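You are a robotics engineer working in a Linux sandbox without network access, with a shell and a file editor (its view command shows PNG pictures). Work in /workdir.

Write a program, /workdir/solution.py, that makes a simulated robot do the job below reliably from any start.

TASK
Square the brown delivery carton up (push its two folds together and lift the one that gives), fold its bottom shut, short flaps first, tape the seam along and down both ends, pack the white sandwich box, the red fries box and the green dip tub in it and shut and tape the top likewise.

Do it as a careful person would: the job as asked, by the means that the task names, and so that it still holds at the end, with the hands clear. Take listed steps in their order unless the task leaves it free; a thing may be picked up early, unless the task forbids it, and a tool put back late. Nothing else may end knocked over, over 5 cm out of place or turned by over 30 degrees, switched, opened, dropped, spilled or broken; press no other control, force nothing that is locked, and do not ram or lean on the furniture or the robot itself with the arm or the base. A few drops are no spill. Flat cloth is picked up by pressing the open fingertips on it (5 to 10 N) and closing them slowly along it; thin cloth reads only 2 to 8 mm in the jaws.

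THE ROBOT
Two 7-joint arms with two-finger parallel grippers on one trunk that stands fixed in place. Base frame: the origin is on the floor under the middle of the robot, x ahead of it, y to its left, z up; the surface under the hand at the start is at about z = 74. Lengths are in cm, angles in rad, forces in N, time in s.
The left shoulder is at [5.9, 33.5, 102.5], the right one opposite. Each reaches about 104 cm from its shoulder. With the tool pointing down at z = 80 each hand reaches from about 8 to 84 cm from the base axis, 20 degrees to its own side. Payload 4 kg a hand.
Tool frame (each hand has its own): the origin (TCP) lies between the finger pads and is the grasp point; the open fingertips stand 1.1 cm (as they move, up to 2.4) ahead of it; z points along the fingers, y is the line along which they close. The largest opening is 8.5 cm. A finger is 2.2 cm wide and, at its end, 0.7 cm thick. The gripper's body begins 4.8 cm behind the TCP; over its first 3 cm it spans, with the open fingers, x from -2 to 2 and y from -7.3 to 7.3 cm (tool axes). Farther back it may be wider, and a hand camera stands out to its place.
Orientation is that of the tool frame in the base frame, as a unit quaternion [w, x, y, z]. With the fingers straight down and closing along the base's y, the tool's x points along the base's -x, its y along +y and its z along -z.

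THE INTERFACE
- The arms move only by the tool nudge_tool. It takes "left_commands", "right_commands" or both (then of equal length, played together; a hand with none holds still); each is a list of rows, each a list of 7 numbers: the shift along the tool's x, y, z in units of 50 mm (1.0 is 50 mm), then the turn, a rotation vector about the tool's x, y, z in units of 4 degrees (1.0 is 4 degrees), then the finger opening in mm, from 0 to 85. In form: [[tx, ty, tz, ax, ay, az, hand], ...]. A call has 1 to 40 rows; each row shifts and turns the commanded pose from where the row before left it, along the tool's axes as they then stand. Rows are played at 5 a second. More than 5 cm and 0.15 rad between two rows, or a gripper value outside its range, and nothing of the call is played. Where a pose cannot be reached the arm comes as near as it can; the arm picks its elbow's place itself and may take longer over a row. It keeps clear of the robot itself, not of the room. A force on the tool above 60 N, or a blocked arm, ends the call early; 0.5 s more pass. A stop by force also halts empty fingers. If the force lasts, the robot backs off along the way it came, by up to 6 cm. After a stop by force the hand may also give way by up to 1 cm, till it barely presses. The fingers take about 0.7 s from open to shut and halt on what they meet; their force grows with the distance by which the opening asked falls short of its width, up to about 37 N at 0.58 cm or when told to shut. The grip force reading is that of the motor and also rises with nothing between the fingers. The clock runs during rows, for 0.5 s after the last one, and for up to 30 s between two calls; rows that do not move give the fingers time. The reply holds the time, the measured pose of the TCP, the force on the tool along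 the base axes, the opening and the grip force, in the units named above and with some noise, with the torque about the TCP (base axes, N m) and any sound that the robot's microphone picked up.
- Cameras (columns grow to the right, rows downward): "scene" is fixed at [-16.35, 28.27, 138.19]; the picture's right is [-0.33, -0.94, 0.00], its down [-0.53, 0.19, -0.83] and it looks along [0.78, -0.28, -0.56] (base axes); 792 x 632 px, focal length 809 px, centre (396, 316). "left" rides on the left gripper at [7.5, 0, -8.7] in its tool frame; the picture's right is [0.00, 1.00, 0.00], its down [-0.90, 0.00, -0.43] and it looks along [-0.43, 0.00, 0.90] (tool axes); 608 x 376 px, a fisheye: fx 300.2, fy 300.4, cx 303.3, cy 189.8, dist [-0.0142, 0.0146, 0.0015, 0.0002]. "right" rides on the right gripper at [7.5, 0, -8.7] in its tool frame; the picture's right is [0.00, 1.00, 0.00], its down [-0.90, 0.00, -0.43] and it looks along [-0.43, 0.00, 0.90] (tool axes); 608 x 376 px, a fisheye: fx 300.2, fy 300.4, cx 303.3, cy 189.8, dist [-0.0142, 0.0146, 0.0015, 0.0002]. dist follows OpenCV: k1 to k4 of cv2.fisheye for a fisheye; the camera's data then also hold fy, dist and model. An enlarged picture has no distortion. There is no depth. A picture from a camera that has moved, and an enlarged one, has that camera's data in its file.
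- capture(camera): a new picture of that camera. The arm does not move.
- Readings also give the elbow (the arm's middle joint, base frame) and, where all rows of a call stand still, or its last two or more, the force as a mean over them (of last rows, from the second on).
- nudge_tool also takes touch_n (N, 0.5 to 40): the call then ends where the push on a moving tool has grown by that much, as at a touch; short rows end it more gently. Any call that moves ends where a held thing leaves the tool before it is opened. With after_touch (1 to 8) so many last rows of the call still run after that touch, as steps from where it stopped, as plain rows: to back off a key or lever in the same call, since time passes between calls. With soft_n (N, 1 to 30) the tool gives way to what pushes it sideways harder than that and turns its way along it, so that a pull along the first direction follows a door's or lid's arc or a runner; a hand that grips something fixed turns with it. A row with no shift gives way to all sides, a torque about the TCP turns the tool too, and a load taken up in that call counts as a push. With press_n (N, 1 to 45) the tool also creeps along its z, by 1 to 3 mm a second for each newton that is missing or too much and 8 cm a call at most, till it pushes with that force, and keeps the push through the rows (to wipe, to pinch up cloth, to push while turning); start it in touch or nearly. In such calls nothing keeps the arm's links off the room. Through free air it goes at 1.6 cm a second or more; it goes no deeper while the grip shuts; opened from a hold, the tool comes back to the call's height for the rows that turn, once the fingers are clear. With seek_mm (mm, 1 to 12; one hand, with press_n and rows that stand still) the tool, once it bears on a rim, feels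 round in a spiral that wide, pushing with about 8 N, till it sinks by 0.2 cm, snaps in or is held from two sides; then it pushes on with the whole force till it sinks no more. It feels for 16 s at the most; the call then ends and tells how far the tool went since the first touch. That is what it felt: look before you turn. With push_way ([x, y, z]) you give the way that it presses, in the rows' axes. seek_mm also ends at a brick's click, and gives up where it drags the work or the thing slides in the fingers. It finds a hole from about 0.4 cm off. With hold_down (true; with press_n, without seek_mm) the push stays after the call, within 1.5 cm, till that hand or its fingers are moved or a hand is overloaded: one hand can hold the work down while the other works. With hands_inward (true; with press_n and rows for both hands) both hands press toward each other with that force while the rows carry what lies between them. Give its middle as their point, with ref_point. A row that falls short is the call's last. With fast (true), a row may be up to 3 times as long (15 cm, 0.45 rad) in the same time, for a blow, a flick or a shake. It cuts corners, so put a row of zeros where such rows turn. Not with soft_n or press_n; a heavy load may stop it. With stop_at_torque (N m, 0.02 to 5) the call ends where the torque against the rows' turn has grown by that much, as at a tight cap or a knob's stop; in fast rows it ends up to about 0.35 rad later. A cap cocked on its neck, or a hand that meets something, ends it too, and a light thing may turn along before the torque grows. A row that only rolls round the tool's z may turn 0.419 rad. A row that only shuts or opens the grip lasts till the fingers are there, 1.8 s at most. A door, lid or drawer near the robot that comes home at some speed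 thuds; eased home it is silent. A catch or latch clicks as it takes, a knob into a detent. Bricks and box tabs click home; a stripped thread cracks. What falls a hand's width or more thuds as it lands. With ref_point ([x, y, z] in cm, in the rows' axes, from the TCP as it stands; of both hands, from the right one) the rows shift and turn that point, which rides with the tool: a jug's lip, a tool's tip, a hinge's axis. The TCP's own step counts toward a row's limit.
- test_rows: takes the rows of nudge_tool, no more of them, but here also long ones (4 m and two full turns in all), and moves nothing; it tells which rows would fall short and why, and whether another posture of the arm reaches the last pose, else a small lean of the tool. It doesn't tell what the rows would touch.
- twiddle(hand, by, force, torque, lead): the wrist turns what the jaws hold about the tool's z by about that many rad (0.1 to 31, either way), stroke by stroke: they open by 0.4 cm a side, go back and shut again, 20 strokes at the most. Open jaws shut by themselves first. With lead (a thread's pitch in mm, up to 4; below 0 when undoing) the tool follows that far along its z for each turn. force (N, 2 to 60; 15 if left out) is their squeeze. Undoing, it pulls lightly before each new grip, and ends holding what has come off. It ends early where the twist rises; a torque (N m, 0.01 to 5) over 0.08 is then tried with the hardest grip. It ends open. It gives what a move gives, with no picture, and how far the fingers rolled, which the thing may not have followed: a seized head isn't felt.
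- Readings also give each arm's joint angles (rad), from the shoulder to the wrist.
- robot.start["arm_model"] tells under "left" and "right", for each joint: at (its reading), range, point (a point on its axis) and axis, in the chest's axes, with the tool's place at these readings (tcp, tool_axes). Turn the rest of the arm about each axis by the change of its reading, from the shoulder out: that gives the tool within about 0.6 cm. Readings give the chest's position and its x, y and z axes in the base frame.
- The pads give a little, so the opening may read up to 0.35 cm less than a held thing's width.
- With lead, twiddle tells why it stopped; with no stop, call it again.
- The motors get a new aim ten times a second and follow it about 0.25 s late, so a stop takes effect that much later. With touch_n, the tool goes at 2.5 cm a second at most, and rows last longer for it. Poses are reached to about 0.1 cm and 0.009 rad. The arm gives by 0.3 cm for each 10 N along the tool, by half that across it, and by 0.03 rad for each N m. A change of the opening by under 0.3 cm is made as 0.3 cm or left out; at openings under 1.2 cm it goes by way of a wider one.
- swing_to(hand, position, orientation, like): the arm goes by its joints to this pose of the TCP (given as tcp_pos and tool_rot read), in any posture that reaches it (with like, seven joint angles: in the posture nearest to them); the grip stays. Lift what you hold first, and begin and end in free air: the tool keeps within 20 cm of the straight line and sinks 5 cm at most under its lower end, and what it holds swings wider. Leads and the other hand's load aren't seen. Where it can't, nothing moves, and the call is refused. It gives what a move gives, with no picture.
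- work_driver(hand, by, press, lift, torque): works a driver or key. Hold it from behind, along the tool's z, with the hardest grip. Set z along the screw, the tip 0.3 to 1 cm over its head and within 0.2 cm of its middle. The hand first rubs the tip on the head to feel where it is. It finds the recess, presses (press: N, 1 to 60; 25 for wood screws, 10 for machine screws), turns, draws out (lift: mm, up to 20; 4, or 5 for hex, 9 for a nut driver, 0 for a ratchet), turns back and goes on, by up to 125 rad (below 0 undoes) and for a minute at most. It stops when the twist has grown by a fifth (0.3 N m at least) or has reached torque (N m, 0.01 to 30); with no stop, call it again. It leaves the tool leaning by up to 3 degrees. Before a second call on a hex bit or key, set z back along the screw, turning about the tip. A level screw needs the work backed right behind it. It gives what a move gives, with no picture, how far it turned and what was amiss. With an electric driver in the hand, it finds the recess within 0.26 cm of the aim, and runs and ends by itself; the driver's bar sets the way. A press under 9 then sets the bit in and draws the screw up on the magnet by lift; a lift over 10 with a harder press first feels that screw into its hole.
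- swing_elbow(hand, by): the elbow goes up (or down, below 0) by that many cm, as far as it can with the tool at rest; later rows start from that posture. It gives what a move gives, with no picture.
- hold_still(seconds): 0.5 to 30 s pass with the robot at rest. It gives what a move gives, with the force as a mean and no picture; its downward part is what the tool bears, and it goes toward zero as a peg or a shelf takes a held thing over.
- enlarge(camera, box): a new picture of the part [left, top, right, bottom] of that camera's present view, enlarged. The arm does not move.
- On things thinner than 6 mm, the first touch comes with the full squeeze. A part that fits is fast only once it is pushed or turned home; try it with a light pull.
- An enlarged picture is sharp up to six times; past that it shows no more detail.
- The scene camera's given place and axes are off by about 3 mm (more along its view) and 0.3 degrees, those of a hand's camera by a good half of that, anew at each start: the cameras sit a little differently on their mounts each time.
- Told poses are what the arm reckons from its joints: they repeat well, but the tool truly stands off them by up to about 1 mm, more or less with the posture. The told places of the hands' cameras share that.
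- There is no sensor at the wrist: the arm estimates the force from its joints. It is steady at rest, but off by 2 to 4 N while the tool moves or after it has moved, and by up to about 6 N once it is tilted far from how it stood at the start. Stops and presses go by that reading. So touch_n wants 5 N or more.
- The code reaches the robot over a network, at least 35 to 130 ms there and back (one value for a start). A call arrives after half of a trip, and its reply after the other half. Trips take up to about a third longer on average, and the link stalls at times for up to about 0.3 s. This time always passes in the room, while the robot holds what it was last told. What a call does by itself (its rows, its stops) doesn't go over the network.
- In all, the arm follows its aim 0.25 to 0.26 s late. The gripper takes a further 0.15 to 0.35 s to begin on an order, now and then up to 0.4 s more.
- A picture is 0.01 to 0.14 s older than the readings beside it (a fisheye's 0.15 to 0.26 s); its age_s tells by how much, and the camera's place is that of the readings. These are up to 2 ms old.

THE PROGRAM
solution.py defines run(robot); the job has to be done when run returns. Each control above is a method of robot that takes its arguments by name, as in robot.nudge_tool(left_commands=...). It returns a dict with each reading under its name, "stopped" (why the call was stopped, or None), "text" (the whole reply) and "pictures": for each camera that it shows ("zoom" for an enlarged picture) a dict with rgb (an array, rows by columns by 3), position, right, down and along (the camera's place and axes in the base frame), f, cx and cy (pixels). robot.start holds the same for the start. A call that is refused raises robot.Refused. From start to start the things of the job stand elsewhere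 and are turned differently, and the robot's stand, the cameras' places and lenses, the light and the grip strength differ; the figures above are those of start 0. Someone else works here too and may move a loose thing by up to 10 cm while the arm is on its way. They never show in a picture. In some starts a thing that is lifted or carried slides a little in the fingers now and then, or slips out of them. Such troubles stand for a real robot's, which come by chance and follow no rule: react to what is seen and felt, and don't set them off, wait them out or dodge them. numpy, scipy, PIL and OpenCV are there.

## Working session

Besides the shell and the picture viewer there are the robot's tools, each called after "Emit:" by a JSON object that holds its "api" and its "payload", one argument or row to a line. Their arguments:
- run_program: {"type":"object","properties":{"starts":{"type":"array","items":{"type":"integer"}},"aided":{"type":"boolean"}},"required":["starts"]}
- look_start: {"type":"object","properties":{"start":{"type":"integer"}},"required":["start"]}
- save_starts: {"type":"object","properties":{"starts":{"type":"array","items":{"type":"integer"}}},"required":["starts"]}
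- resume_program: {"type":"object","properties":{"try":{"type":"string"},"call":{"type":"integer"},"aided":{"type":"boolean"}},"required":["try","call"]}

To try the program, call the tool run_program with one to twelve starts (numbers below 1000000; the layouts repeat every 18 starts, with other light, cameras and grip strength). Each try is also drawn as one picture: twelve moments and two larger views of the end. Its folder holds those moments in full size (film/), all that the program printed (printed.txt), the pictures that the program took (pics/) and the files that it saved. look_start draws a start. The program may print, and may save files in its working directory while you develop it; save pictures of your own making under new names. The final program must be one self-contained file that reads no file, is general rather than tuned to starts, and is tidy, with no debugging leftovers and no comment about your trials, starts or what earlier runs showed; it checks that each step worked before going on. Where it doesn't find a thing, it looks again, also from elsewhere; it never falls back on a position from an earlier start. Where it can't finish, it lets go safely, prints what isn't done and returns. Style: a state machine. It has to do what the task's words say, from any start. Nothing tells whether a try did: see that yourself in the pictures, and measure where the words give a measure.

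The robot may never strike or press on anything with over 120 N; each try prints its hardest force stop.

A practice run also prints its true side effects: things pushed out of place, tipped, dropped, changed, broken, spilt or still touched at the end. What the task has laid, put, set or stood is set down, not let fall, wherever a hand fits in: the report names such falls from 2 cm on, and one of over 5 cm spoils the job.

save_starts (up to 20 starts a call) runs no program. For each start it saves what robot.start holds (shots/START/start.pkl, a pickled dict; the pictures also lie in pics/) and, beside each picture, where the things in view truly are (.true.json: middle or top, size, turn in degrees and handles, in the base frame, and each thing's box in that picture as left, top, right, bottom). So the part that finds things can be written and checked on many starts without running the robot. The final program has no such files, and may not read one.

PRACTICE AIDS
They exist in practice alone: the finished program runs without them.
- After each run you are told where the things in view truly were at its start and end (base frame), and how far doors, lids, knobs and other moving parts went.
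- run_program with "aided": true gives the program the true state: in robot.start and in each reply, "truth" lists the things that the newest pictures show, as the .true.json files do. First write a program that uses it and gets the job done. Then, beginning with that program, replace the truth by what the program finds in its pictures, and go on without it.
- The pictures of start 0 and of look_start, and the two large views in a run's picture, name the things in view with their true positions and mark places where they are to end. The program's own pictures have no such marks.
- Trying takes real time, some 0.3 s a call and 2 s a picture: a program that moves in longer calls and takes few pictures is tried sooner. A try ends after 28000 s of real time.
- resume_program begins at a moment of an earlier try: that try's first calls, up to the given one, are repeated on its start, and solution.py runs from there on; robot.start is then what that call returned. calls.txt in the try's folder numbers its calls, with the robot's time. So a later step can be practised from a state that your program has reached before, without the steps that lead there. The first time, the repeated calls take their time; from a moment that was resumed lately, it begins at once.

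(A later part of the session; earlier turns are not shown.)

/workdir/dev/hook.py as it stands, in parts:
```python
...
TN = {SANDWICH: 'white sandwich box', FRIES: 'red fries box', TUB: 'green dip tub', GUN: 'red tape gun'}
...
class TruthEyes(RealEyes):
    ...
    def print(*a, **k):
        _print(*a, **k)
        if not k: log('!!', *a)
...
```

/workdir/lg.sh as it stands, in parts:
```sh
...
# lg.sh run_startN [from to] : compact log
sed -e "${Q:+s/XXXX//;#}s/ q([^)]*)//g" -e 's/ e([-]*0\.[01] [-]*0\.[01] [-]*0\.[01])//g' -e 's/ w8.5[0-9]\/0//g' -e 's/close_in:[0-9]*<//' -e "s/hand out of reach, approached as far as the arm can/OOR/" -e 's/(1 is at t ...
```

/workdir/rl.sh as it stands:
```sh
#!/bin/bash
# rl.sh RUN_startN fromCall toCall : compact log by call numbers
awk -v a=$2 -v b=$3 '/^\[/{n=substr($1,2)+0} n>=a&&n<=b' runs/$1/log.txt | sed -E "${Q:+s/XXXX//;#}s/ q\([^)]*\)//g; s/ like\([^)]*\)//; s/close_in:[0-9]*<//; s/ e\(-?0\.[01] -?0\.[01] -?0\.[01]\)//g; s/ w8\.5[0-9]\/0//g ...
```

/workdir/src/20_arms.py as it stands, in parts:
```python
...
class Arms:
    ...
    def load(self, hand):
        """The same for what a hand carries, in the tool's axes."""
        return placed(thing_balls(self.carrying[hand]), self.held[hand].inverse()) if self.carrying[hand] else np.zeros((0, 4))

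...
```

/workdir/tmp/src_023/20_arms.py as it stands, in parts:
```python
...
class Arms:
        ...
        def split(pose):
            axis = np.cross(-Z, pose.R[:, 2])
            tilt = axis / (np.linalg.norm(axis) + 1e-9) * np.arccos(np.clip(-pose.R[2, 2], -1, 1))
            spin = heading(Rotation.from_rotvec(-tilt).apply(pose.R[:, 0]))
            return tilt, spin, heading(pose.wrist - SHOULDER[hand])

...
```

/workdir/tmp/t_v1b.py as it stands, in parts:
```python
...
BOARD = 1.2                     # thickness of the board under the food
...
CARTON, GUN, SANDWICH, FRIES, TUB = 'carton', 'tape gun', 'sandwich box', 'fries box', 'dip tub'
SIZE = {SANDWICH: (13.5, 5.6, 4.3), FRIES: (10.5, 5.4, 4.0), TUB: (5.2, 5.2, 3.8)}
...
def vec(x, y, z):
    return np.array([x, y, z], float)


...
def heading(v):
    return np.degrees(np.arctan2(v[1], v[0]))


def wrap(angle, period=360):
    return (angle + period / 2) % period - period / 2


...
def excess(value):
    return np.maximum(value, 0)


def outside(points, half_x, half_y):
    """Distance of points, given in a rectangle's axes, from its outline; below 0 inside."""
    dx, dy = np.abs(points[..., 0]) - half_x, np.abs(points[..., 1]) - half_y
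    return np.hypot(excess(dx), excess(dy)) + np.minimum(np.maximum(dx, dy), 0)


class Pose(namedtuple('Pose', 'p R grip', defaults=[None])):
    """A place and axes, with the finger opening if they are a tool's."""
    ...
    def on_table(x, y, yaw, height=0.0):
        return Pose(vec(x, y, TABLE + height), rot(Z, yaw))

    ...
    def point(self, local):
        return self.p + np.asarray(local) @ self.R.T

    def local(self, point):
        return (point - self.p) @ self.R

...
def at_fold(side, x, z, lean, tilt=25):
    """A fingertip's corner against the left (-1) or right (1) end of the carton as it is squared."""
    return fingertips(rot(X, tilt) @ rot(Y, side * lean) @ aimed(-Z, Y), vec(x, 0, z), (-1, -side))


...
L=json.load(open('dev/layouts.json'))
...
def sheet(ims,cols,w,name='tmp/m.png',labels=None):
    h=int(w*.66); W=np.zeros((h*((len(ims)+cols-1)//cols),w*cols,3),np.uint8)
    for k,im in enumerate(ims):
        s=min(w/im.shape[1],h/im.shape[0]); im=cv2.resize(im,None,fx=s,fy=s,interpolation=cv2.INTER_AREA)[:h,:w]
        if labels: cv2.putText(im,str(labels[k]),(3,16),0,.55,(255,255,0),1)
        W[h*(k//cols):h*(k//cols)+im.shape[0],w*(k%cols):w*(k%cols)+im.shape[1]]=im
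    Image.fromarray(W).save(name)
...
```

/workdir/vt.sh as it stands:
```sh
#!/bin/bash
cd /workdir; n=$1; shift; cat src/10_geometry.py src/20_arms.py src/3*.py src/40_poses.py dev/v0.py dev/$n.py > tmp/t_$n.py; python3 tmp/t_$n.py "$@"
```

```bash
cd /workdir && for s in 0 2 3 6 8 11 13 16 7 9 14 15; do echo "== $s"; grep -E "fetch_gun:305|tape:326|tape:334|cut_tape:376|tape:332" runs/028_start$s/log.txt | head -5 | sed -E 's/^\[[0-9]*\] [0-9]*s //; s/ e\([^)]*\)//; s/ F\([^)]*\)//; s/ ROL.*w2/ w2/; s/=>.*//' | cut -c1-130; done
```

```text
== 0
fetch_gun:305 |r p(28.2 8.4 3.0) w2.20/38 q(-0.2 1.2 0.1 1.1 -1.2 0.7 -1.4)
tape:326 |r p(27.9 -0.0 28.9) w2.20/37 q(-0.5 0.9 -0.2 0.9 -0.8 1.2 0.9) 
tape:332 |l p(-7.3 6.7 21.3) q(-0.1 1.2 -0.9 0.8 0.0 1.1 1.3) 
tape:334 |r p(-30.2 -0.2 31.5) w2.20/37 q(1.5 0.8 0.5 1.4 1.0 1.1 -0.8)
cut_tape:376<tape:336 |r p(-27.0 -0.2 31.1) w2.20/37 q(1.4 0.6 0.5 1.5 0.9 0.8 -0.9) 
== 2
fetch_gun:305 |r p(42.7 16.7 3.0) w2.24/40 q(-0.1 1.4 0.4 0.5 -1.1 0.7 -2.1)
tape:326 |r p(28.0 -0.2 28.8) w2.20/42 q(-0.5 0.7 -0.3 1.3 -0.8 0.9 0.9) 
tape:332 |l p(-7.5 6.8 21.2) q(-0.2 1.2 -1.0 0.8 0.1 1.3 1.4) 
tape:334 |r p(-30.1 0.1 31.0) w2.20/41 q(1.3 1.0 0.2 0.8 1.0 1.4 -0.6) 
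cut_tape:376<tape:336 |r p(-26.9 0.1 30.5) w2.20/41 q(1.3 0.8 0.2 1.1 0.9 1.2 -0.8) 
== 3
fetch_gun:305 |r p(37.9 9.3 3.2) w2.20/22 q(-0.3 1.4 0.1 0.6 -1.0 0.9 -1.7)
tape:326 |r p(28.0 -0.1 28.8) w2.20/22 q(-0.6 0.9 -0.4 1.0 -0.7 1.1 0.8) 
tape:326 |r p(28.0 -0.0 28.9) w2.20/22 q(-0.6 0.8 -0.4 1.1 -0.7 1.1 0.9) 
tape:332 |l p(-7.3 6.7 21.2) q(-0.1 1.1 -1.0 0.9 0.0 1.1 1.4) 
tape:334 |r p(-30.2 0.2 30.9) w2.20/22 q(1.4 0.8 0.2 1.3 1.1 1.2 -0.8)
== 6
fetch_gun:305 |r p(34.2 9.7 3.0) w2.21/36 q(-0.4 1.4 -0.1 0.6 -0.7 1.0 -1.6)
tape:326 |r p(28.1 -0.1 28.9) w2.21/35 q(-0.7 0.9 -0.7 1.0 -0.4 1.0 0.7) 
tape:332 |l p(-7.3 6.8 21.2) q(-0.1 1.2 -1.0 0.8 0.1 1.2 1.3) 
tape:334 |r p(-30.2 -0.2 31.4) w2.21/34 q(1.2 0.8 -0.0 1.3 1.3 1.4 -0.9) 
cut_tape:376<tape:336 |r p(-26.8 -0.2 30.9) w2.21/35 q(1.1 0.6 -0.1 1.4 1.2 1.1 -1.0) 
== 8
fetch_gun:305 |r p(34.2 12.8 3.2) w2.20/40 q(-0.4 1.4 0.0 0.6 -0.9 1.0 -1.6)
tape:326 |r p(28.0 -0.0 28.9) w2.20/40 q(-0.7 0.8 -0.4 1.1 -0.7 1.1 0.9) 
tape:332 |l p(-7.4 6.8 21.2) q(0.0 1.2 -0.9 0.8 0.0 1.1 1.3) 
tape:334 |r p(-30.2 0.1 31.4) w2.20/40 q(1.2 0.7 -0.1 1.4 1.3 1.4 -1.0) 
cut_tape:376<tape:336 |r p(-26.9 0.1 30.9) w2.20/40 q(1.1 0.6 -0.1 1.6 1.2 1.1 -1.1) 
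== 11
fetch_gun:305 |r p(33.0 7.8 3.1) w2.20/24 q(-0.3 1.1 -0.2 1.2 -1.1 0.2 -1.6)
tape:326 |r p(27.9 -0.0 28.8) w2.20/24 q(-0.7 0.9 -0.6 1.0 -0.4 1.1 0.7) 
tape:332 |l p(-7.3 6.8 21.2) q(-0.1 1.2 -1.0 0.8 0.1 1.1 1.3) 
tape:334 |r p(-30.1 0.2 31.2) w2.20/24 q(1.2 0.8 0.0 1.3 1.3 1.3 -0.9) 
cut_tape:376<tape:336 |r p(-26.9 0.2 30.8) w2.20/24 q(1.1 0.6 -0.0 1.5 1.2 1.1 -1.0) 
== 13
fetch_gun:305 |r p(36.2 15.0 3.2) w2.21/41 q(-0.4 1.4 -0.3 0.6 -0.5 0.8 -1.8)
tape:326 |r p(28.1 -0.1 28.9) w2.21/41 q(-0.9 1.0 -1.0 1.2 -0.1 0.9 0.5) 
tape:332 |l p(-7.3 6.8 21.2) q(-0.0 1.2 -1.0 0.8 0.1 1.1 1.3) 
tape:334 |r p(-30.1 0.3 31.2) w2.21/40 q(1.0 0.8 -0.4 1.3 1.5 1.6 -1.0) 
cut_tape:376<tape:336 |r p(-27.0 0.1 30.7) w2.21/41 q(0.9 0.7 -0.5 1.5 1.4 1.4 -1.1)
== 16
fetch_gun:305 |r p(34.4 11.9 3.1) w2.20/37 q(-0.4 1.4 -0.3 0.5 -0.5 0.9 -1.8)
tape:326 |r p(28.0 -0.1 28.9) w2.20/37 q(-0.8 1.0 -0.9 0.9 -0.2 1.1 0.6) 
tape:326 |r p(28.0 -0.0 28.9) w2.20/37 q(-0.8 1.0 -0.9 1.0 -0.2 1.0 0.6) 
tape:326 |r p(28.1 -0.1 28.9) w2.20/37 q(-0.8 0.9 -0.9 1.1 -0.2 1.0 0.6)
tape:332 |l p(-7.3 6.7 21.2) q(-0.2 1.1 -1.0 1.1 0.1 1.0 1.3) 
== 7
fetch_gun:305 |r p(40.3 -20.0 3.0) w2.21/39 q(-0.3 1.0 0.6 2.0 -2.3 0.8 -0.7)
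== 9
fetch_gun:305 |r p(47.0 -22.5 3.0) w2.21/36 q(-0.7 1.1 0.5 1.5 -1.5 1.1 -0.9)
tape:326 |r p(28.0 -0.0 28.8) w2.21/36 q(-0.5 0.8 0.2 1.1 -1.1 1.3 1.1) 
tape:326 |r p(27.9 -0.1 28.9) w2.21/36 q(-0.4 0.8 0.2 1.2 -1.1 1.3 1.1)
tape:326 |r p(28.0 -0.0 28.8) w2.21/36 q(-0.4 0.7 0.1 1.3 -1.1 1.2 1.1) 
tape:332 |l p(-7.3 6.7 21.3) q(-0.1 1.1 -1.0 1.1 0.1 1.0 1.3) 
== 14
fetch_gun:305 |r p(42.7 -15.2 3.0) w2.21/40 q(-0.7 0.9 0.0 1.8 -1.9 0.6 -0.6)
tape:326 |r p(28.0 -0.1 28.8) w2.21/40 q(-0.9 0.9 -0.6 1.1 -0.5 1.1 0.8) 
tape:326 |r p(28.0 -0.1 28.9) w2.21/40 q(-0.8 0.8 -0.6 1.2 -0.5 1.0 0.8)
tape:332 |l p(-7.3 6.8 21.3) q(0.0 1.2 -0.9 0.8 0.0 1.1 1.4) 
tape:334 |r p(-30.1 -0.1 31.3) w2.21/40 q(1.1 0.8 -0.3 1.4 1.4 1.5 -1.0) 
== 15
fetch_gun:305 |r p(43.6 -17.5 3.1) w2.21/26 q(-0.7 0.9 -0.1 1.7 -2.1 0.4 -0.5)
tape:326 |r p(28.0 -0.1 28.8) w2.21/25 q(-0.7 0.9 -0.6 1.0 -0.5 1.0 0.7) 
tape:332 |l p(-7.4 6.7 21.2) q(-0.0 1.2 -1.0 0.7 0.1 1.2 1.4) 
tape:334 |r p(-30.2 -0.1 31.3) w2.21/26 q(1.3 0.8 0.1 1.2 1.2 1.3 -0.8) 
cut_tape:376<tape:336 |r p(-26.9 -0.1 30.9) w2.21/26 q(1.2 0.6 0.1 1.4 1.1 1.1 -1.0) 
```

```bash
cd /workdir && ./rl.sh 028_start9 114 134 | cut -c1-150; ./rl.sh 028_start16 113 140 | cut -c1-150
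```

```text
[115] 258s tape:322 |l p(-5.5 0.0 27.7) e(0.2 -0.2 -4.8) F(0 3 0) w8.01/0  d(-0.1 -0.0) 1 in(-4.2 1.8 4.3)
[116] 260s tape:323 |l p(-5.2 0.1 21.7) e(0.3 0.1 -5.9) F(2 3 13) w8.15/3  d(-0.1 0.0) 1 in(-4.3 1.8 4.4)
[117] 262s tape:324 |l p(-5.1 0.1 20.3) e(0.4 0.1 -0.3) F(0 2 21) w8.40/9  d(-0.1 0.0) 1 in(-4.2 1.8 4.3)
[118] 265s tape:326 |r e(-2.4 -0.0 -9.5) F(-1 -1 -5) ROL(14.81 -0.05 -5.17) w2.21/36  d(-0.1 0.0) 1 in(-4.2 1.8 4.4)
[119] 266s land:351<tape:327 |r e(-0.3 -0.1 0.1) F(-0 2 -5) ROL(14.50 -0.09 -5.12) w2.21/36  d(-0.1 0.0) 1 in(-4.2 1.7 4.4)
[120] 267s land:351<tape:327 |r e(-0.3 -0.1 0.0) F(-2 1 -5) ROL(14.22 -0.08 -5.17) w2.21/36  d(-0.1 0.0) 1 in(-4.3 1.8 4.4)
[121] 268s land:351<tape:327 |r e(-0.2 -0.1 0.1) F(-1 1 -5) ROL(14.01 -0.09 -5.12) w2.21/36  d(-0.1 0.0) 1 in(-4.2 1.8 4.4)
[122] 269s land:351<tape:327 |r e(-0.2 -0.1 0.1) F(-1 2 -4) ROL(13.76 -0.07 -5.11) w2.21/36
[123] 270s land:351<tape:327 |r F(2 -0 -4) ROL(13.76 -0.15 -5.27) w2.21/36
[124] 272s land:351<tape:327 |r F(2 -0 -3) ROL(13.77 -0.14 -5.30) w2.21/36  d(-0.1 0.0) 1 in(-4.3 1.7 4.4)
[125] 273s land:351<tape:327 |r e(0.1 -0.1 0.2) F(3 1 -4) ROL(13.68 -0.13 -5.33) w2.21/36  d(-0.1 0.0) 1 in(-4.2 1.8 4.4)
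[126] 274s land:351<tape:327 |r e(0.2 -0.2 0.1) F(5 0 -4) ROL(13.70 -0.15 -5.48) w2.21/36  d(-0.1 0.0) 1 in(-4.2 1.8 4.3)
[127] 275s land:351<tape:327 |r e(0.3 -0.2 0.2) F(7 1 -3) ROL(13.65 -0.19 -5.48) w2.21/36  d(-0.1 0.0) 1 in(-4.2 1.8 4.4)
[128] 276s land:351<tape:327 |r e(0.4 -0.2 0.2) F(7 0 -4) ROL(13.62 -0.14 -5.56) w2.21/36  d(-0.1 0.0) 1 in(-4.3 1.8 4.4)
[129] 277s land:351<tape:327 |r e(0.5 -0.2 0.3) F(9 1 -4) ROL(13.56 -0.12 -5.50) w2.21/36  d(-0.1 0.0) 1 in(-4.2 1.8 4.4)
[130] 278s land:351<tape:327 |r e(0.6 -0.2 0.3) F(9 1 -4) ROL(13.49 -0.05 -5.58) w2.24/36  d(-0.1 0.0) 1 in(-4.2 1.9 4.4)
[131] 280s land:351<tape:327 |r e(0.7 -0.3 0.3) F(9 1 -3) ROL(13.38 -0.10 -5.60) w2.24/36  d(-0.1 0.1) 1 in(-4.2 1.9 4.4)
[132] 281s land:351<tape:327 |r e(0.8 -0.3 0.4) F(10 1 -4) ROL(13.32 -0.04 -5.64) w2.24/36
!! tape: the roller does not meet the carton
[133] 283s back_off:78<recover:34 |l p(-5.4 0.3 21.2) e(-0.2 0.2 0.9) F(-2 3 6) w8.71/2  d(-1.7 0.2) 1 in(-4.2 1.9 4.4)
[134] 284s back_off:79<recover:34 |l p(-7.0 0.0 21.7) e(-1.8 -0.1 1.5) F(2 2 6) w8.65/1  d(-3.1 -0.2) 1 in(-4.3 1.8 4.4)
[113] 253s fold_long:286 |l p(-18.8 4.3 23.7) e(-7.0 -0.1 -0.0) F(0 -1 2) w4.00/0
   see likeliest  (1, 90, 77, 38, 38)  1.3s
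>> fetch_gun at call 116
[117] 258s fetch_gun:302 |r p(33.6 12.7 10.0) e(15.9 18.7 -21.0) F(-0 -1 -1) w5.84/0  d(-0.3 -0.4) -0
   see gun  (94.4 -37.3) 44 err(-0.6 -0.0) -1.5 (0.82 0.99 13162.40) 4.0s
[121] 264s fetch_gun:304 |r p(34.4 11.9 3.0) e(0.8 -0.8 -6.9) F(-1 -1 -0) w5.84/0
[122] 266s fetch_gun:305 |r p(34.4 11.9 3.1) F(-1 -0 0) w2.20/37
[123] 269s fetch_gun:310 |r p(30.8 8.3 6.0) e(-3.6 -3.6 3.0) F(-1 -1 -6) w2.20/37  d(-0.3 -0.4) -0 in(-4.3 1.7 4.6)
>> tape at call 123
[124] 276s find_carton:107 |r p(30.1 0.0 38.1) e(-0.7 -8.4 32.1) F(-0 -2 -5) w2.20/37  d(-0.3 -0.4) -0 in(-4.4 1.7 4.6)
[125] 277s find_carton:107 swing_to |l p(-17.2 7.6 31.2) e(2.0 3.3 7.4) F(1 -1 2) w4.00/0  d(-0.3 -0.4) -0 in(-4.4 1.8 4.6)
[126] 282s find_carton:107 swing_to |l p(-7.0 3.7 40.2) e(10.2 -3.9 9.0) F(2 1 1) w4.00/0
[127] 283s find_carton:107 swing_to |l p(-5.4 -0.1 32.6) e(1.6 -3.8 -7.6) F(1 1 1) w4.00/0
[128] 285s find_carton:107 |l p(-5.5 -0.0 32.6) F(1 0 1) w8.00/0
   see carton  (64.3 -19.1) -66 err(0.1 0.1) 0.2 (0.95 0.78 50602.00) 1.8s
[131] 288s tape:322 |l p(-5.5 -0.0 27.6) e(-0.2 -0.2 -4.9) F(1 -1 -0) w8.00/0  d(-0.1 -0.1) -0 in(-4.4 1.8 4.6)
[132] 290s tape:323 |l p(-5.3 0.2 21.7) e(0.1 0.2 -5.9) F(1 -0 13) w8.16/3  d(-0.1 -0.0) -0 in(-4.4 1.7 4.6)
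[133] 293s tape:324 |l p(-5.3 0.2 20.3) e(0.2 0.2 -0.3) F(-1 -2 22) w8.28/9  d(-0.1 0.1) -0 in(-4.4 1.7 4.5)
[134] 296s tape:326 |r e(-2.3 -0.4 -9.3) F(-0 -1 -6) ROL(14.88 -0.08 -5.16) w2.20/37  d(-0.1 0.1) -0 in(-4.4 1.7 4.6)
[135] 297s land:351<tape:327 |r e(-0.3 -0.1 0.1) F(-0 -0 -5) ROL(14.51 -0.04 -5.09) w2.20/37
[136] 298s land:351<tape:327 |r e(-0.2 -0.1 0.1) F(0 -1 -5) ROL(14.26 -0.04 -5.11) w2.20/36  d(-0.1 0.1) -0 in(-4.4 1.8 4.6)
[137] 299s land:351<tape:327 |r e(-0.2 -0.1 0.1) F(0 -0 -5) ROL(14.01 -0.08 -5.10) w2.20/37
[138] 300s land:351<tape:327 |r e(-0.2 -0.1 0.1) F(1 -0 -5) ROL(13.90 -0.01 -5.19) w2.20/36  d(-0.1 0.1) -0 in(-4.4 1.7 4.5)
[139] 302s land:351<tape:327 |r F(2 -0 -5) ROL(13.85 -0.07 -5.25) w2.20/37  d(-0.1 0.1) -0 in(-4.4 1.7 4.6)
[140] 303s land:351<tape:327 |r e(-0.0 -0.1 0.2) F(3 -0 -5) ROL(13.79 -0.05 -5.30) w2.20/37
```

```bash
cd /workdir && cat dev/v4.py; ls runs/028_start16/look_04[5-9]* runs/028_start7/look_01[1-9]*
```

```text
ims=[]
for f in sys.argv[1:]:
    r=load(f); e=eyes_of(r); vs=e.look()
    sh=r.get('shape') or r['shapes'][0]
    m=carton_model(sh); p,sc=refine(vs,m,r['guess'],2,.2)
    print(f,[ (tuple(s),round(refine(vs,carton_model(s),r['guess'],2,.2)[1])) for s in r.get('shapes',[sh])])
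    ims+=[overlay(v,'brown',[(m,p,(0,255,0))],raw=True) for v in vs]
sheet(ims,3,660)
runs/028_start16/look_0460_gun.pkl
runs/028_start16/look_0464_gun.pkl
runs/028_start16/look_0468_gun.pkl
runs/028_start16/look_0472_gun.pkl
runs/028_start16/look_0480_gun.pkl
runs/028_start16/look_0484_gun.pkl
runs/028_start16/look_0488_gun.pkl
runs/028_start16/look_0492_gun.pkl
runs/028_start7/look_0121_gun.pkl
runs/028_start7/look_0125_gun.pkl
runs/028_start7/look_0135_gun.pkl
runs/028_start7/look_0146_gun.pkl
runs/028_start7/look_0156_gun.pkl
```

```bash
cd /workdir && cat > dev/v17.py <<'E'
ims=[];lab=[]
for f in sys.argv[1:]:
    r=load(f)
    print(f, r['truth'].get('red tape gun'))
    for c in ('scene','right'):
        im=r['pics'][c]['rgb']; ims.append(im); lab.append(f.split('/')[1][4:]+' '+f.split('_')[-2]+' '+c)
sheet(ims,2 if len(ims)<5 else 3,760 if len(ims)<5 else 600,labels=lab)
E
./vt.sh v17 runs/028_start16/look_0460_gun.pkl runs/028_start7/look_0121_gun.pkl
```

```text
runs/028_start16/look_0460_gun.pkl {'name': 'red tape gun', 'centre': [89.3, -62.2, 76.7], 'size': [30.7, 12.5, 5.8], 'yaw': 156.0, 'tilt': 176, 'foot_top_z': [72.5, 80.9], 'handles': [[97.1, -67.6, 76.0]]}
runs/028_start7/look_0121_gun.pkl {'name': 'red tape gun', 'centre': [80.6, -60.3, 76.9], 'size': [30.7, 12.5, 5.8], 'yaw': 89.0, 'tilt': 0, 'foot_top_z': [74.0, 79.8], 'handles': [[82.2, -69.6, 76.9]]}
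```

View /workdir/tmp/m.png

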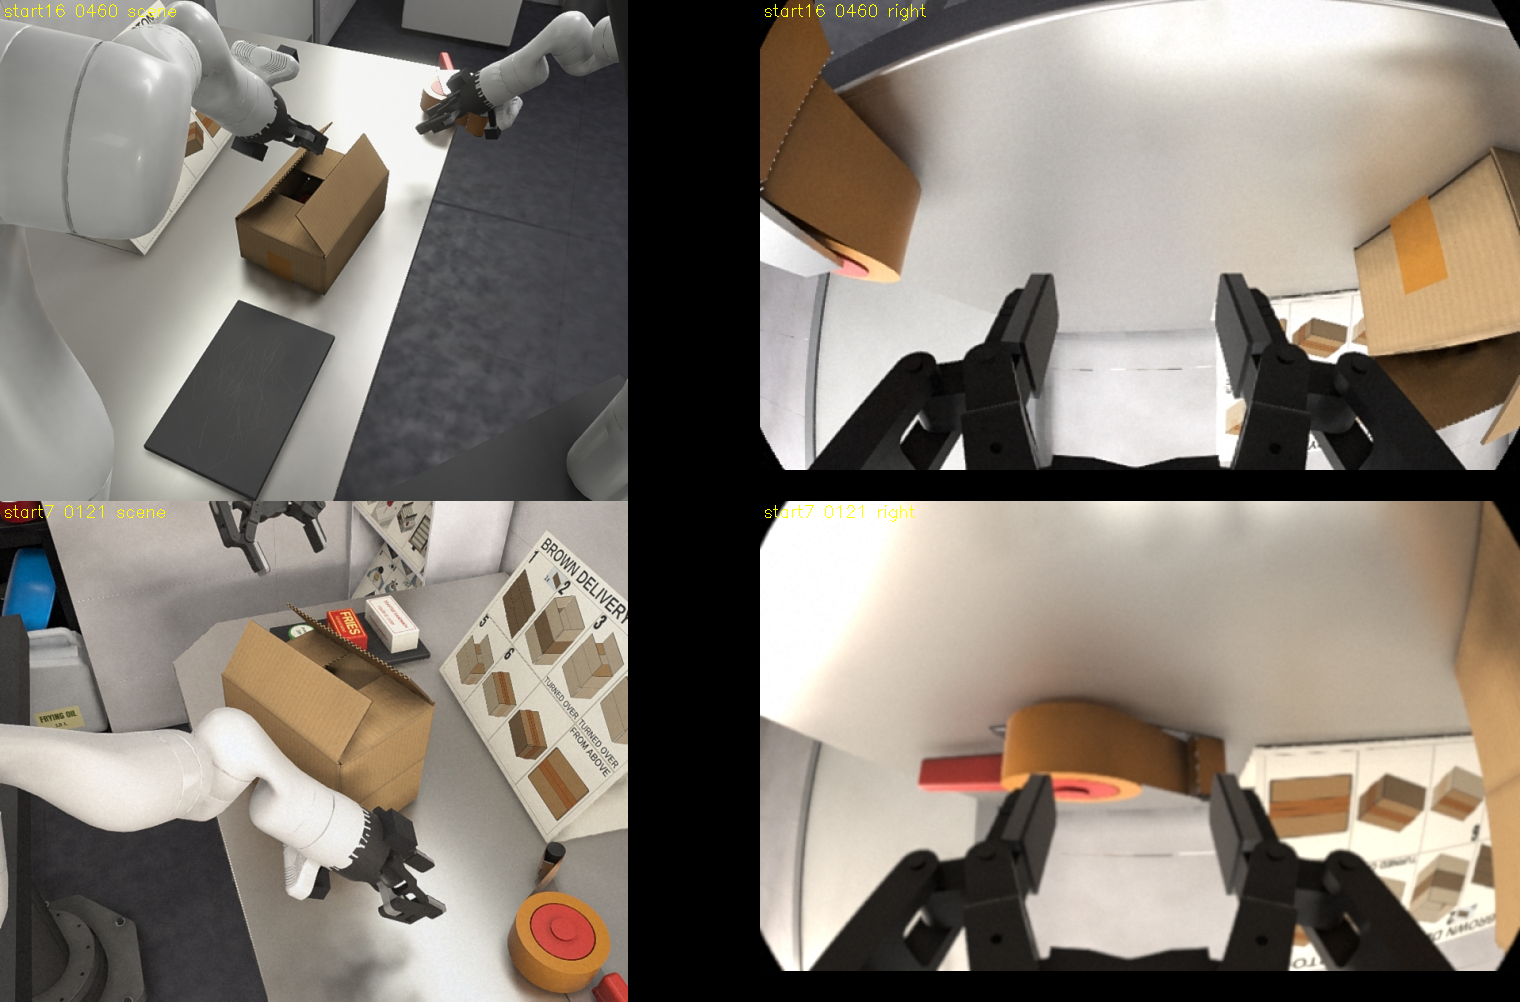

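```bash
cd /workdir && grep -hE "pick:462|pick:461|pick:463| inside " runs/028_start{2,8,9,11,14,15,16}/log.txt | sed -E 's/ q\([^)]*\)//g; s/=>.*//; s/ e\([^)]*\)//' | grep -v "w7\.[78]\|see inside" | cut -c1-130; ./rl.sh 028_start9 305 312;  ./rl.sh 028_start9 341 348; ./rl.sh 028_start9 362 369
```

```text
[211] 446s pick:462<pass_on:435 |l p(-40.6 13.8 4.7) F(-2 2 1) w5.53/22
[226] 476s pick:462<pack:417 |r p(-23.6 -0.3 3.5) F(-1 -1 2) w5.53/23
   inside sandwich box (-4.0 0.1 2.9) -90 0 True
[247] 511s pick:462<pack:417 |r p(-41.9 3.0 4.4) F(-3 -0 0) w5.64/38
   inside fries box (2.7 -0.0 2.6) -89 6 True
[275] 555s pick:462<pack:417 |r p(-44.1 -5.7 4.2) F(1 -1 -0) w5.08/15
   inside dip tub (7.9 -0.1 2.6) 46 0 True
[215] 471s pick:462<pack:417 |r p(-34.3 3.5 4.8) F(-0 0 1) w5.52/22
   inside sandwich box (-3.9 0.1 2.9) 90 0 True
[236] 508s pick:462<pack:417 |r p(-42.3 -1.5 4.4) F(-1 -1 1) w5.32/22
   inside fries box (1.8 -0.2 2.6) 90 5 True
[264] 555s pick:462<pack:417 |r p(-51.1 -3.3 4.2) F(-1 -1 5) w5.17/18
   inside dip tub (7.9 0.2 2.6) -16 0 True
[282] 548s pick:462<pass_on:435 |l p(-33.6 27.6 4.7) F(0 -1 1) w5.57/14
[299] 583s pick:462<pack:417 |r p(-23.3 3.6 3.6) F(-1 -0 3) w5.57/14
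   inside sandwich box (-4.6 -0.0 2.9) -90 0 True
[320] 620s pick:462<pass_on:435 |l p(-22.7 28.2 4.3) F(-1 0 1) w5.35/13
[335] 651s pick:462<pack:417 |r p(-23.3 3.7 3.3) F(-1 1 1) w5.35/14
   inside fries box (1.9 -0.1 2.6) 90 5 True
[356] 686s pick:462<pack:417 |r p(-14.7 26.7 4.2) F(-1 2 0) w5.12/12
   inside dip tub (7.4 -0.1 2.6) -5 0 True
[223] 471s pick:462<pack:417 |r p(-38.1 -3.2 4.7) F(-1 -1 2) w5.55/11
   inside sandwich box (-3.8 -0.0 2.9) -90 0 True
[244] 506s pick:462<pack:417 |r p(-37.5 5.1 4.4) F(1 -2 -0) w5.52/14
   inside fries box (2.7 -0.2 2.6) 89 6 True
[277] 557s pick:462<pack:417 |r p(-37.4 14.2 4.2) F(1 1 0) w5.12/7
[291] 582s pick:462<pack:417 |r p(-37.4 14.1 4.2) F(-0 0 1) w5.12/7
[335] 645s pick:462<pack:417 |r p(-37.3 14.1 4.2) F(0 0 -1) w5.12/7
[261] 546s pick:462<pass_on:435 |l p(-34.4 34.9 4.8) F(1 1 0) w5.52/16
[278] 585s pick:462<pack:417 |r p(-23.2 3.4 3.5) F(0 -1 2) w5.56/16
   inside sandwich box (-3.8 0.1 2.9) -90 0 True
[299] 622s pick:462<pass_on:435 |l p(-26.3 30.8 4.4) F(1 -1 0) w5.35/15
[314] 648s pick:462<pass_on:435 |l p(-25.6 31.6 3.6) F(-1 -1 5) w5.35/14
[329] 680s pick:462<pack:417 |r p(-23.3 3.3 3.1) F(-1 1 2) w5.35/14
   inside fries box (2.0 -0.1 2.6) 90 5 True
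[396] 773s pick:462<pack:417 |r p(-18.1 27.0 4.2) F(-1 1 2) w5.12/11
   inside dip tub (7.1 0.2 2.6) -24 0 True
[241] 500s pick:462<pass_on:435 |l p(-13.1 24.0 5.2) F(-2 -0 7) w6.34/25
[260] 539s pick:462<pack:417 |r p(-23.0 -0.7 3.5) F(0 0 -0) w5.54/15
   inside sandwich box (-4.0 0.1 2.9) -89 0 True
[281] 578s pick:462<pass_on:435 |l p(-21.7 20.8 4.5) F(-1 -0 2) w5.64/24
[296] 610s pick:462<pack:417 |r p(-23.5 -0.8 3.2) F(1 0 -0) w5.31/14
   inside fries box (2.2 -0.4 2.6) -90 5 True
[321] 652s pick:462<pack:417 |r p(-30.9 17.0 4.3) F(1 0 1) w5.12/10
   inside dip tub (7.4 -0.1 2.6) 24 0 True
[296] 592s pick:462<pack:417 |r p(-27.8 -8.2 4.8) F(-2 0 -0) w5.55/21
[311] 620s pick:462<pack:417 |r p(-19.9 -6.3 3.8) F(0 -0 5) w6.16/36
   inside sandwich box (-2.0 0.2 2.7) -89 5 True
[336] 662s pick:462<pack:417 |r p(-38.0 -7.1 4.5) F(0 -0 2) w5.32/20
   inside fries box (3.7 -0.2 2.7) 90 0 True
[368] 718s pick:462<pack:417 |r p(-45.1 -7.7 4.3) F(-1 -0 1) w5.12/16
   inside dip tub (8.6 0.2 3.0) -48 79 True
[306] 595s pack:419 |r p(-4.1 -1.2 5.3) e(-0.3 -0.7 -20.0) F(-1 0 -0) w5.57/14  d(0.6 0.3) -1 in(1.3 0.0 1.5)
[307] 596s pack:420 |r p(-4.0 -1.2 4.4) e(-0.0 0.1 -0.9) F(-1 2 -0) w5.57/14  d(0.6 0.3) -1 in(1.3 -0.0 1.5)
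[308] 598s release:482<pack:421 |r p(-4.0 -1.2 4.4) F(0 1 1) w6.41/0  d(0.6 0.3) -1
[309] 601s pack:422 |r p(-4.0 -1.2 25.3) e(-0.0 0.1 21.0) F(-1 1 0) w6.41/0
   see food sandwich box (59.1 -18.9) 23 err(-0.2 -0.2) 0.3 (0.77 1.00 5035.00) 1.0s
   see inside sandwich box True (0.77 1.00 5035.00) 1.1s
   inside sandwich box (-4.6 -0.0 2.9) -90 0 True
>> pack at call 312
[342] 664s pack:419 |r p(3.9 -1.1 5.0) e(0.7 0.2 -19.9) F(-1 -0 0) w5.35/14  d(-0.1 0.3) -0 in(1.2 -0.0 1.4)
[343] 666s pack:420 |r p(2.0 -1.1 4.0) e(-1.8 0.2 -1.0) F(0 -1 1) w5.35/14  d(-0.1 0.3) -0 in(1.2 -0.0 1.3)
[344] 668s release:482<pack:421 |r p(2.0 -1.1 4.0) e(0.0 0.2 0.0) F(-0 -1 1) w6.19/0  d(-0.1 0.3) -0
[345] 671s pack:422 |r p(2.0 -1.1 25.0) e(0.0 0.2 21.0) F(-1 -1 2) w6.19/0
   see food fries box (61.6 -24.9) 22 err(-0.0 -0.1) 0.3 (0.88 1.00 5143.80) 0.2s
   see inside fries box True (0.88 1.00 5143.80) 0.3s
   inside fries box (1.9 -0.1 2.6) 90 5 True
>> pack at call 348
[363] 698s pack:419 |r p(8.3 0.2 4.8) e(-0.9 0.0 -20.1) F(0 2 1) w5.12/11  d(0.8 -0.2) 4 in(-0.8 -0.1 0.9)
[364] 700s pack:420 |r p(8.3 0.1 3.8) e(0.0 0.1 -1.0) F(-1 1 1) w5.12/12  d(0.8 -0.2) 4 in(-0.9 -0.0 0.9)
[365] 702s release:482<pack:421 |r p(8.4 0.1 3.8) F(-1 1 1) w5.99/0  d(0.8 -0.2) 4
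[366] 704s pack:422 |r p(8.3 0.0 24.8) e(0.0 0.0 21.0) F(-0 4 1) w5.99/0
   see food dip tub (63.5 -30.1) -47 err(0.1 -0.1) 24.6 (0.83 0.99 1671.60) 0.7s
   see inside dip tub True (0.83 0.99 1671.60) 0.8s
   inside dip tub (7.4 -0.1 2.6) -5 0 True
>> fold_short at call 369
```

```bash
cd /workdir && F=1 W=230 ./rl.sh 028_start16 4 36 | sed -E 's/ e\([^)]*\)//g'; echo; F=1 W=230 ./rl.sh 028_start13 6 18 | sed -E 's/ e\([^)]*\)//g'
```

```text
[4] 16s find_carton:107 |r p(31.3 -0.8 13.3) F(-1 0 -2) => lw=2 d(-0.1 -0.1) -0 t0
[5] 20s find_carton:107 swing_to |l p(5.9 -7.6 38.2) F(-1 -1 0)
[6] 25s find_carton:107 swing_to |l p(-14.5 0.1 12.8) F(1 -1 2)
[7] 27s find_carton:107 |l p(-14.5 0.1 12.8) F(1 -1 2)
   see carton  (60.6 -13.1) -45 err(-0.3 0.1) 0.5 (0.97 1.00 164376.20) 0.8s
[11] 30s square:161 |l p(-14.1 0.0 3.7) F(5 -1 15) |r p(31.3 -0.8 3.3) F(-1 1 -1) => lw=2 d(0.3 -0.1) -0 t0
[12] 32s square:163 |l p(-13.1 0.0 3.0) F(-1 -1 6) |r p(29.5 -0.9 3.3) F(2 -0 -1) => lw=2 d(-0.2 -0.2) -0 t0
[13] 34s square:167 |l p(-13.3 0.0 3.1) F(-5 -0 9) |r p(28.7 -1.2 8.8) F(8 -1 -1) => lw=2 d(-0.6 -0.1) -0 t8
[14] 36s square:167 |l p(-12.9 0.1 3.1) F(-13 -1 11) |r p(28.5 -1.1 11.5) F(9 -1 -0) => lw=2 d(-0.5 -0.1) -1 t12
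[15] 38s square:167 |l p(-11.4 0.2 3.5) F(-14 0 16) |r p(28.5 -1.2 13.8) F(8 -0 -1) => lw=2 d(-0.1 -0.2) -1 t15
[16] 39s square:167 |l p(-10.3 0.2 3.6) F(-20 -1 21) |r p(28.6 -1.2 16.2) F(13 -0 2) => lw=2 d(0.7 -0.1) -1 t19
[17] 42s square:167 |l p(-8.0 0.4 4.0) F(-0 -2 1) |r p(28.2 -1.8 19.9) F(-1 -2 -0) STOP stopped in row 11 (left hand): the force on the tool passed its limit at 64 N (the readings are from after the 
!! square: an arm was stopped: stopped in row 11 (left hand): the force on the tool passed its limit at 64 N (the readings are from after the stop); the commanded pose is now the measured one
[18] 44s back_off:78<recover:34 |l p(-8.0 0.3 4.2) F(1 -1 0) w1.00/0
[19] 45s back_off:79<recover:34 |l p(-9.1 -0.7 7.2) F(1 1 -0) w1.00/0
[20] 47s back_off:78<recover:34 |r p(28.2 -1.8 20.0) F(-0 -1 -2) w1.00/0
[21] 48s back_off:79<recover:34 |r p(28.6 -3.7 22.7) F(-0 -2 -2) w1.00/0
[22] 51s rise:70<back_off:80 |l p(-9.1 -0.6 28.4) F(0 -1 -0) w1.00/0
[23] 52s rise:70<back_off:81 |r p(28.6 -3.6 28.2) F(-1 -1 -2) w1.00/0
>> square at call 23
   see likeliest  (0, 2, 0, 0, 0)  3.0s
[27] 59s find_carton:107 |l p(-14.5 0.1 13.0) F(0 -0 0) |r p(31.3 -0.8 13.3) F(0 -0 -1) => lw=2 d(0.2 -0.0) -1 t0
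   see carton  (61.7 -14.6) -46 err(-0.2 0.0) 0.8 (0.97 0.99 163259.40) 0.8s
[31] 62s square:161 |l p(-14.4 0.1 2.8) F(1 -1 1) |r p(31.2 -0.8 3.2) F(-0 -1 -1)
[32] 64s square:163 |l p(-13.1 0.0 2.8) F(-3 -0 3) |r p(29.6 -0.9 3.3) F(3 -1 -2) => lw=2 d(-0.1 -0.0) -1 t0
[33] 66s square:167 |l p(-13.5 0.1 2.7) F(-8 -0 3) |r p(28.7 -1.1 8.8) F(9 -1 -1) => lw=2 d(-0.5 -0.0) -2 t8
[34] 68s square:167 |l p(-13.2 0.1 2.7) F(-13 -0 6) |r p(28.5 -1.1 11.5) F(11 -0 -1) => lw=3 d(-0.3 -0.1) -2 t11
[35] 70s square:167 |l p(-11.3 0.0 2.7) F(-3 1 -0) |r p(27.8 -0.9 13.8) F(4 -1 -1) => lw=40 d(2.0 -0.0) -1 t0
[36] 71s square:167 |l p(-10.0 0.1 2.7) F(-2 0 -1) |r p(27.3 -0.8 15.7) F(3 -0 -0) => lw=50 d(3.4 -0.1) -1 t0

[6] 22s find_carton:107 |l p(-14.5 0.1 12.7) F(1 -0 2)
[7] 27s find_carton:107 swing_to |r p(49.4 -9.3 35.3) F(1 -1 -1)
[8] 32s find_carton:107 swing_to |r p(31.3 -0.8 13.3) F(2 -0 1)
[9] 34s find_carton:107 |r p(31.3 -0.8 13.3) F(2 -1 1)
   see carton  (60.8 -13.7) -45 err(0.2 -0.2) 0.4 (0.98 1.00 178737.40) 0.9s
[13] 37s square:161 |l p(-14.5 0.1 2.9) F(0 -0 1) |r p(31.3 -0.8 3.3) F(3 -0 1) => lw=2 d(-0.2 0.2) -0 t0
[14] 39s square:163 |l p(-13.2 0.1 2.9) F(-5 0 2) |r p(29.6 -0.9 3.2) F(5 -1 0) => lw=2 d(-0.3 0.2) -0 t0
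[15] 41s square:167 |l p(-13.5 0.1 2.8) F(-8 -0 4) |r p(28.7 -1.1 8.8) F(13 -1 2) => lw=2 d(-0.6 0.1) -0 t8
[16] 43s square:167 |l p(-13.2 0.2 2.8) F(-17 -1 9) |r p(28.4 -1.2 11.6) F(15 1 3) => lw=2 d(-0.5 0.1) -1 t12
[17] 44s square:167 |l p(-11.3 0.2 2.7) F(-6 1 2) |r p(27.8 -0.8 13.7) F(5 -1 0) => lw=40 d(1.8 0.1) -0 t0
[18] 46s square:167 |l p(-10.1 0.1 2.7) F(-3 1 -0) |r p(27.3 -0.7 15.8) F(4 -1 1) => lw=50 d(3.3 0.1) -0 t0
```

```bash
cd /workdir && cat > dev/v18.py <<'E'
for s in range(18):
    l=L[str(s)]; c=l[TN[CARTON]]; b=l['black order board']
    flat=Pose.on_table(*c['centre'][:2],c['yaw']); B=Pose.on_table(*b['centre'][:2],b['yaw'])
    hx,hy=b['size'][0]/2,b['size'][1]/2
    pts=np.array([l[TN[n]]['centre'] for n in SIZE]); row=np.linalg.svd(pts[:,:2]-pts[:,:2].mean(0))[2][0]; est=Pose.on_table(*pts[:,:2].mean(0),heading(row))
    tool=at_fold(-1,-13.3,.42,12); tip=np.array([tool.point(vec(i*1.1,j*.7,z)) for i in (-1,1) for j in (-1,1) for z in (2.3,1.3)])
    print(s,b['size'],'gap fold %.1f'%outside(B.local(flat.point(vec(-12.2,0,0))),hx,hy),'tip %.1f'%outside(B.local(flat.point(tip)),hx,hy).min(),'est tip %.1f'%outside(est.local(flat.point(tip)),hx,hy).min(), flat.local(B.p)[:2].round(1), round(wrap(B.yaw-flat.yaw,180)))
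print(tip.round(1))
E
./vt.sh v18
```

```text
0 [18.0, 28.0, 1.2] gap fold 9.0 tip 6.0 est tip 11.3 [-34.4   6.5] 80Traceback (most recent call last):
  File "/workdir/tmp/t_v18.py", line 1050, in <module>
    l=L[str(s)]; c=l[TN[CARTON]]; b=l['black order board']
                                    ~^^^^^^^^^^^^^^^^^^^^^
KeyError: 'black order board'
```

```bash
cd /workdir && sed -i "s/b=l\['black order board'\]/b=[v for k,v in l.items() if 'board' in k][0]/; s/hx,hy=b\['size'\]\[0\]\/2,b\['size'\]\[1\]\/2/hx,hy=b['size'][0]\/2,b['size'][1]\/2/; s/outside(est.local(flat.point(tip)),hx,hy)/outside(est.local(flat.point(tip)),14,9)/" dev/v18.py && ./vt.sh v18
```

```text
0 [18.0, 28.0, 1.2] gap fold 9.0 tip 6.0 est tip 6.3 [-34.4   6.5] 80Traceback (most recent call last):
  File "/workdir/tmp/t_v18.py", line 1050, in <module>
    l=L[str(s)]; c=l[TN[CARTON]]; b=[v for k,v in l.items() if 'board' in k][0]
                                    ~~~~~~~~~~~~~~~~~~~~~~~~~~~~~~~~~~~~~~~~^^^
IndexError: list index out of range
```

```bash
cd /workdir && python3 - <<'E'
import json
L=json.load(open('dev/layouts.json'))
for k,v in L.items(): print(k,[n for n in v if 'carton' not in n])
E
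sed -i "s/b=\[v for k,v in l.items() if 'board' in k\]\[0\]/b=l.get('black order board') or dict(centre=l[TN[FRIES]]['centre'],yaw=0,size=(0,0))/" dev/v18.py && ./vt.sh v18
```

```text
0 ['white sandwich box', 'red fries box', 'green dip tub', 'black order board']
1 ['white sandwich box', 'red fries box', 'green dip tub']
2 ['white sandwich box', 'red fries box', 'green dip tub', 'black order board']
3 ['white sandwich box', 'red fries box', 'green dip tub', 'black order board']
4 ['white sandwich box', 'red fries box', 'green dip tub', 'black order board']
5 ['white sandwich box', 'red fries box', 'green dip tub', 'black order board']
6 ['white sandwich box', 'red fries box', 'green dip tub', 'black order board']
7 ['white sandwich box', 'red fries box', 'green dip tub']
8 ['white sandwich box', 'red fries box', 'green dip tub', 'black order board']
9 ['white sandwich box', 'red fries box', 'green dip tub']
10 ['white sandwich box', 'red fries box', 'green dip tub', 'black order board']
11 ['white sandwich box', 'red fries box', 'green dip tub', 'black order board']
12 ['white sandwich box', 'red fries box', 'green dip tub', 'black order board']
13 ['white sandwich box', 'red fries box', 'green dip tub', 'black order board']
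14 ['white sandwich box', 'red fries box', 'green dip tub', 'red tape gun', 'black order board']
15 ['white sandwich box', 'red fries box', 'green dip tub', 'black order board']
16 ['white sandwich box', 'red fries box', 'green dip tub', 'black order board']
17 ['white sandwich box', 'red fries box', 'green dip tub', 'black order board']
0 [18.0, 28.0, 1.2] gap fold 9.0 tip 6.0 est tip 6.3 [-34.4   6.5] 80
1 (0, 0) gap fold 25.4 tip 22.2 est tip 5.6 [-33.9  13.2] -81
2 [18.0, 28.0, 1.2] gap fold 12.9 tip 9.7 est tip 9.7 [-30.3  12.7] -28
3 [18.0, 28.0, 1.2] gap fold 5.1 tip 2.4 est tip 2.7 [-31.4   2.2] -88
4 [18.0, 28.0, 1.2] gap fold 4.9 tip 1.8 est tip 1.8 [-25.4   4.3] -15
5 [18.0, 28.0, 1.2] gap fold 7.0 tip 3.8 est tip 4.0 [-32.5  11.6] -81
6 [18.0, 28.0, 1.2] gap fold 5.1 tip 2.4 est tip 2.4 [-26.3   5.2] 0
7 (0, 0) gap fold 23.0 tip 19.8 est tip 5.7 [-31.6  12.3] -80
8 [18.0, 28.0, 1.2] gap fold 4.7 tip 2.0 est tip 2.3 [-31.6   6.2] -84
9 (0, 0) gap fold 20.1 tip 17.2 est tip 1.0 [-32.    3.6] -79
10 [18.0, 28.0, 1.2] gap fold 13.7 tip 10.5 est tip 10.6 [-35.5  10.1] -50
11 [18.0, 28.0, 1.2] gap fold 14.0 tip 11.0 est tip 11.0 [-33.5   9.5] -14
12 [18.0, 28.0, 1.2] gap fold 12.9 tip 9.8 est tip 9.8 [-31.1  11.8] -22
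13 [18.0, 28.0, 1.2] gap fold 5.7 tip 3.1 est tip 3.1 [-26.9   4.5] 0
14 [18.0, 28.0, 1.2] gap fold 11.8 tip 8.5 est tip 8.3 [-36.   15.5] -90
15 [18.0, 28.0, 1.2] gap fold 9.5 tip 6.3 est tip 6.3 [-29.7   7.2] -34
16 [18.0, 28.0, 1.2] gap fold 4.1 tip 1.4 est tip 1.7 [-30.5  -1.2] 86
17 [18.0, 28.0, 1.2] gap fold 7.1 tip 4.3 est tip 4.0 [-32.8   8.6] 86
[[-14.7   0.1   0.2]
 [-14.9  -0.3   1. ]
 [-13.3   0.    0.4]
 [-13.5  -0.4   1.3]
 [-14.7   2.1   1.1]
 [-14.9   1.7   2. ]
 [-13.3   2.    1.3]
 [-13.5   1.6   2.2]]
```

```bash
cd /workdir && cat > dev/v18.py <<'E'
for s in range(18):
    l=L[str(s)]; c=l[TN[CARTON]]
    flat=Pose.on_table(*c['centre'][:2],c['yaw']); o=''
    for gap,lean in ((1.5,12),(0,12),(1,4)):
        tool=at_fold(-1,-11.8-gap,.42,lean); pts=np.array([tool.point(vec(i*1.8,-np.interp(z,[-9,-6.5,-2],[6.2,6.2,1.3]),z)) for i in (-1,0,1) for z in np.arange(-9,0,.5)]+[tool.point(vec(i*1.8,np.interp(z,[-9,-6.5,-2],[6.2,6.2,1.3]),z)) for i in (-1,0,1) for z in np.arange(-9,0,.5)])
        best=[]
        for n in SIZE:
            f=Pose.on_table(*l[TN[n]]['centre'][:2],l[TN[n]]['yaw'],BOARD); p=f.local(flat.point(pts)); a,b,h=SIZE[n]
            d=outside(p,a/2,b/2); dz=p[:,2]-h
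            best.append((np.hypot(excess(d),excess(dz))+np.minimum(np.maximum(d,dz),0)).min())
        o+=f' | {min(best):.1f}'
    f=l[TN[SANDWICH]]
    print(s,o,flat.local(np.array(f['centre']))[:2].round(1),round(wrap(f['yaw']-flat.yaw,180)))
E
./vt.sh v18; cat > dev/v17.py <<'E'
ims=[];lab=[]
for f in sys.argv[2:]:
    r=load(f)
    for c in sys.argv[1].split(','):
        if c in r['pics']: ims.append(r['pics'][c]['rgb']); lab.append(f.split('/')[1][4:]+' '+f.split('_')[-2]+' '+c)
sheet(ims,2 if len(ims)<5 else 3 if len(ims)<10 else 4,700 if len(ims)<5 else 500 if len(ims)<10 else 380,labels=lab)
E
./vt.sh v17 scene,left runs/028_start16/look_0010_carton.pkl
```

```text
0  | 2.6 | 3.8 | 4.5 [-25.5   4.9] 82
1  | 7.9 | 8.4 | 8.7 [-24.5  14.2] -81
2  | 9.9 | 10.8 | 11.5 [-26.2  20.7] -26
3  | -0.2 | 0.4 | 1.1 [-22.4   2.6] -86
4  | 2.1 | 2.8 | 3.6 [-23.1  13. ] -13
5  | 6.5 | 7.0 | 7.1 [-23.6  13. ] -79
6  | 2.4 | 3.5 | 4.2 [-26.3  14.1] 2
7  | 6.5 | 7.8 | 8.4 [-33.1  21.7] 11
8  | 1.1 | 1.8 | 2.3 [-22.7   7.1] -82
9  | 5.9 | 6.5 | 6.9 [-40.6  -0.3] -64
10  | 10.7 | 11.4 | 12.1 [-28.7  15.9] -48
11  | 7.5 | 8.9 | 9.4 [-35.7   0.8] -12
12  | 6.8 | 8.2 | 8.8 [-34.4   3.4] -20
13  | 2.8 | 3.6 | 4.4 [-26.9  13.5] 2
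14  | 13.6 | 14.1 | 14.5 [-45.   15.5] -88
15  | 6.3 | 7.4 | 8.1 [-24.6  14.6] -32
16  | -0.2 | 0.3 | 0.9 [-21.5  -1.8] 88
17  | 5.4 | 5.9 | 6.4 [-41.7   9.2] 88
```

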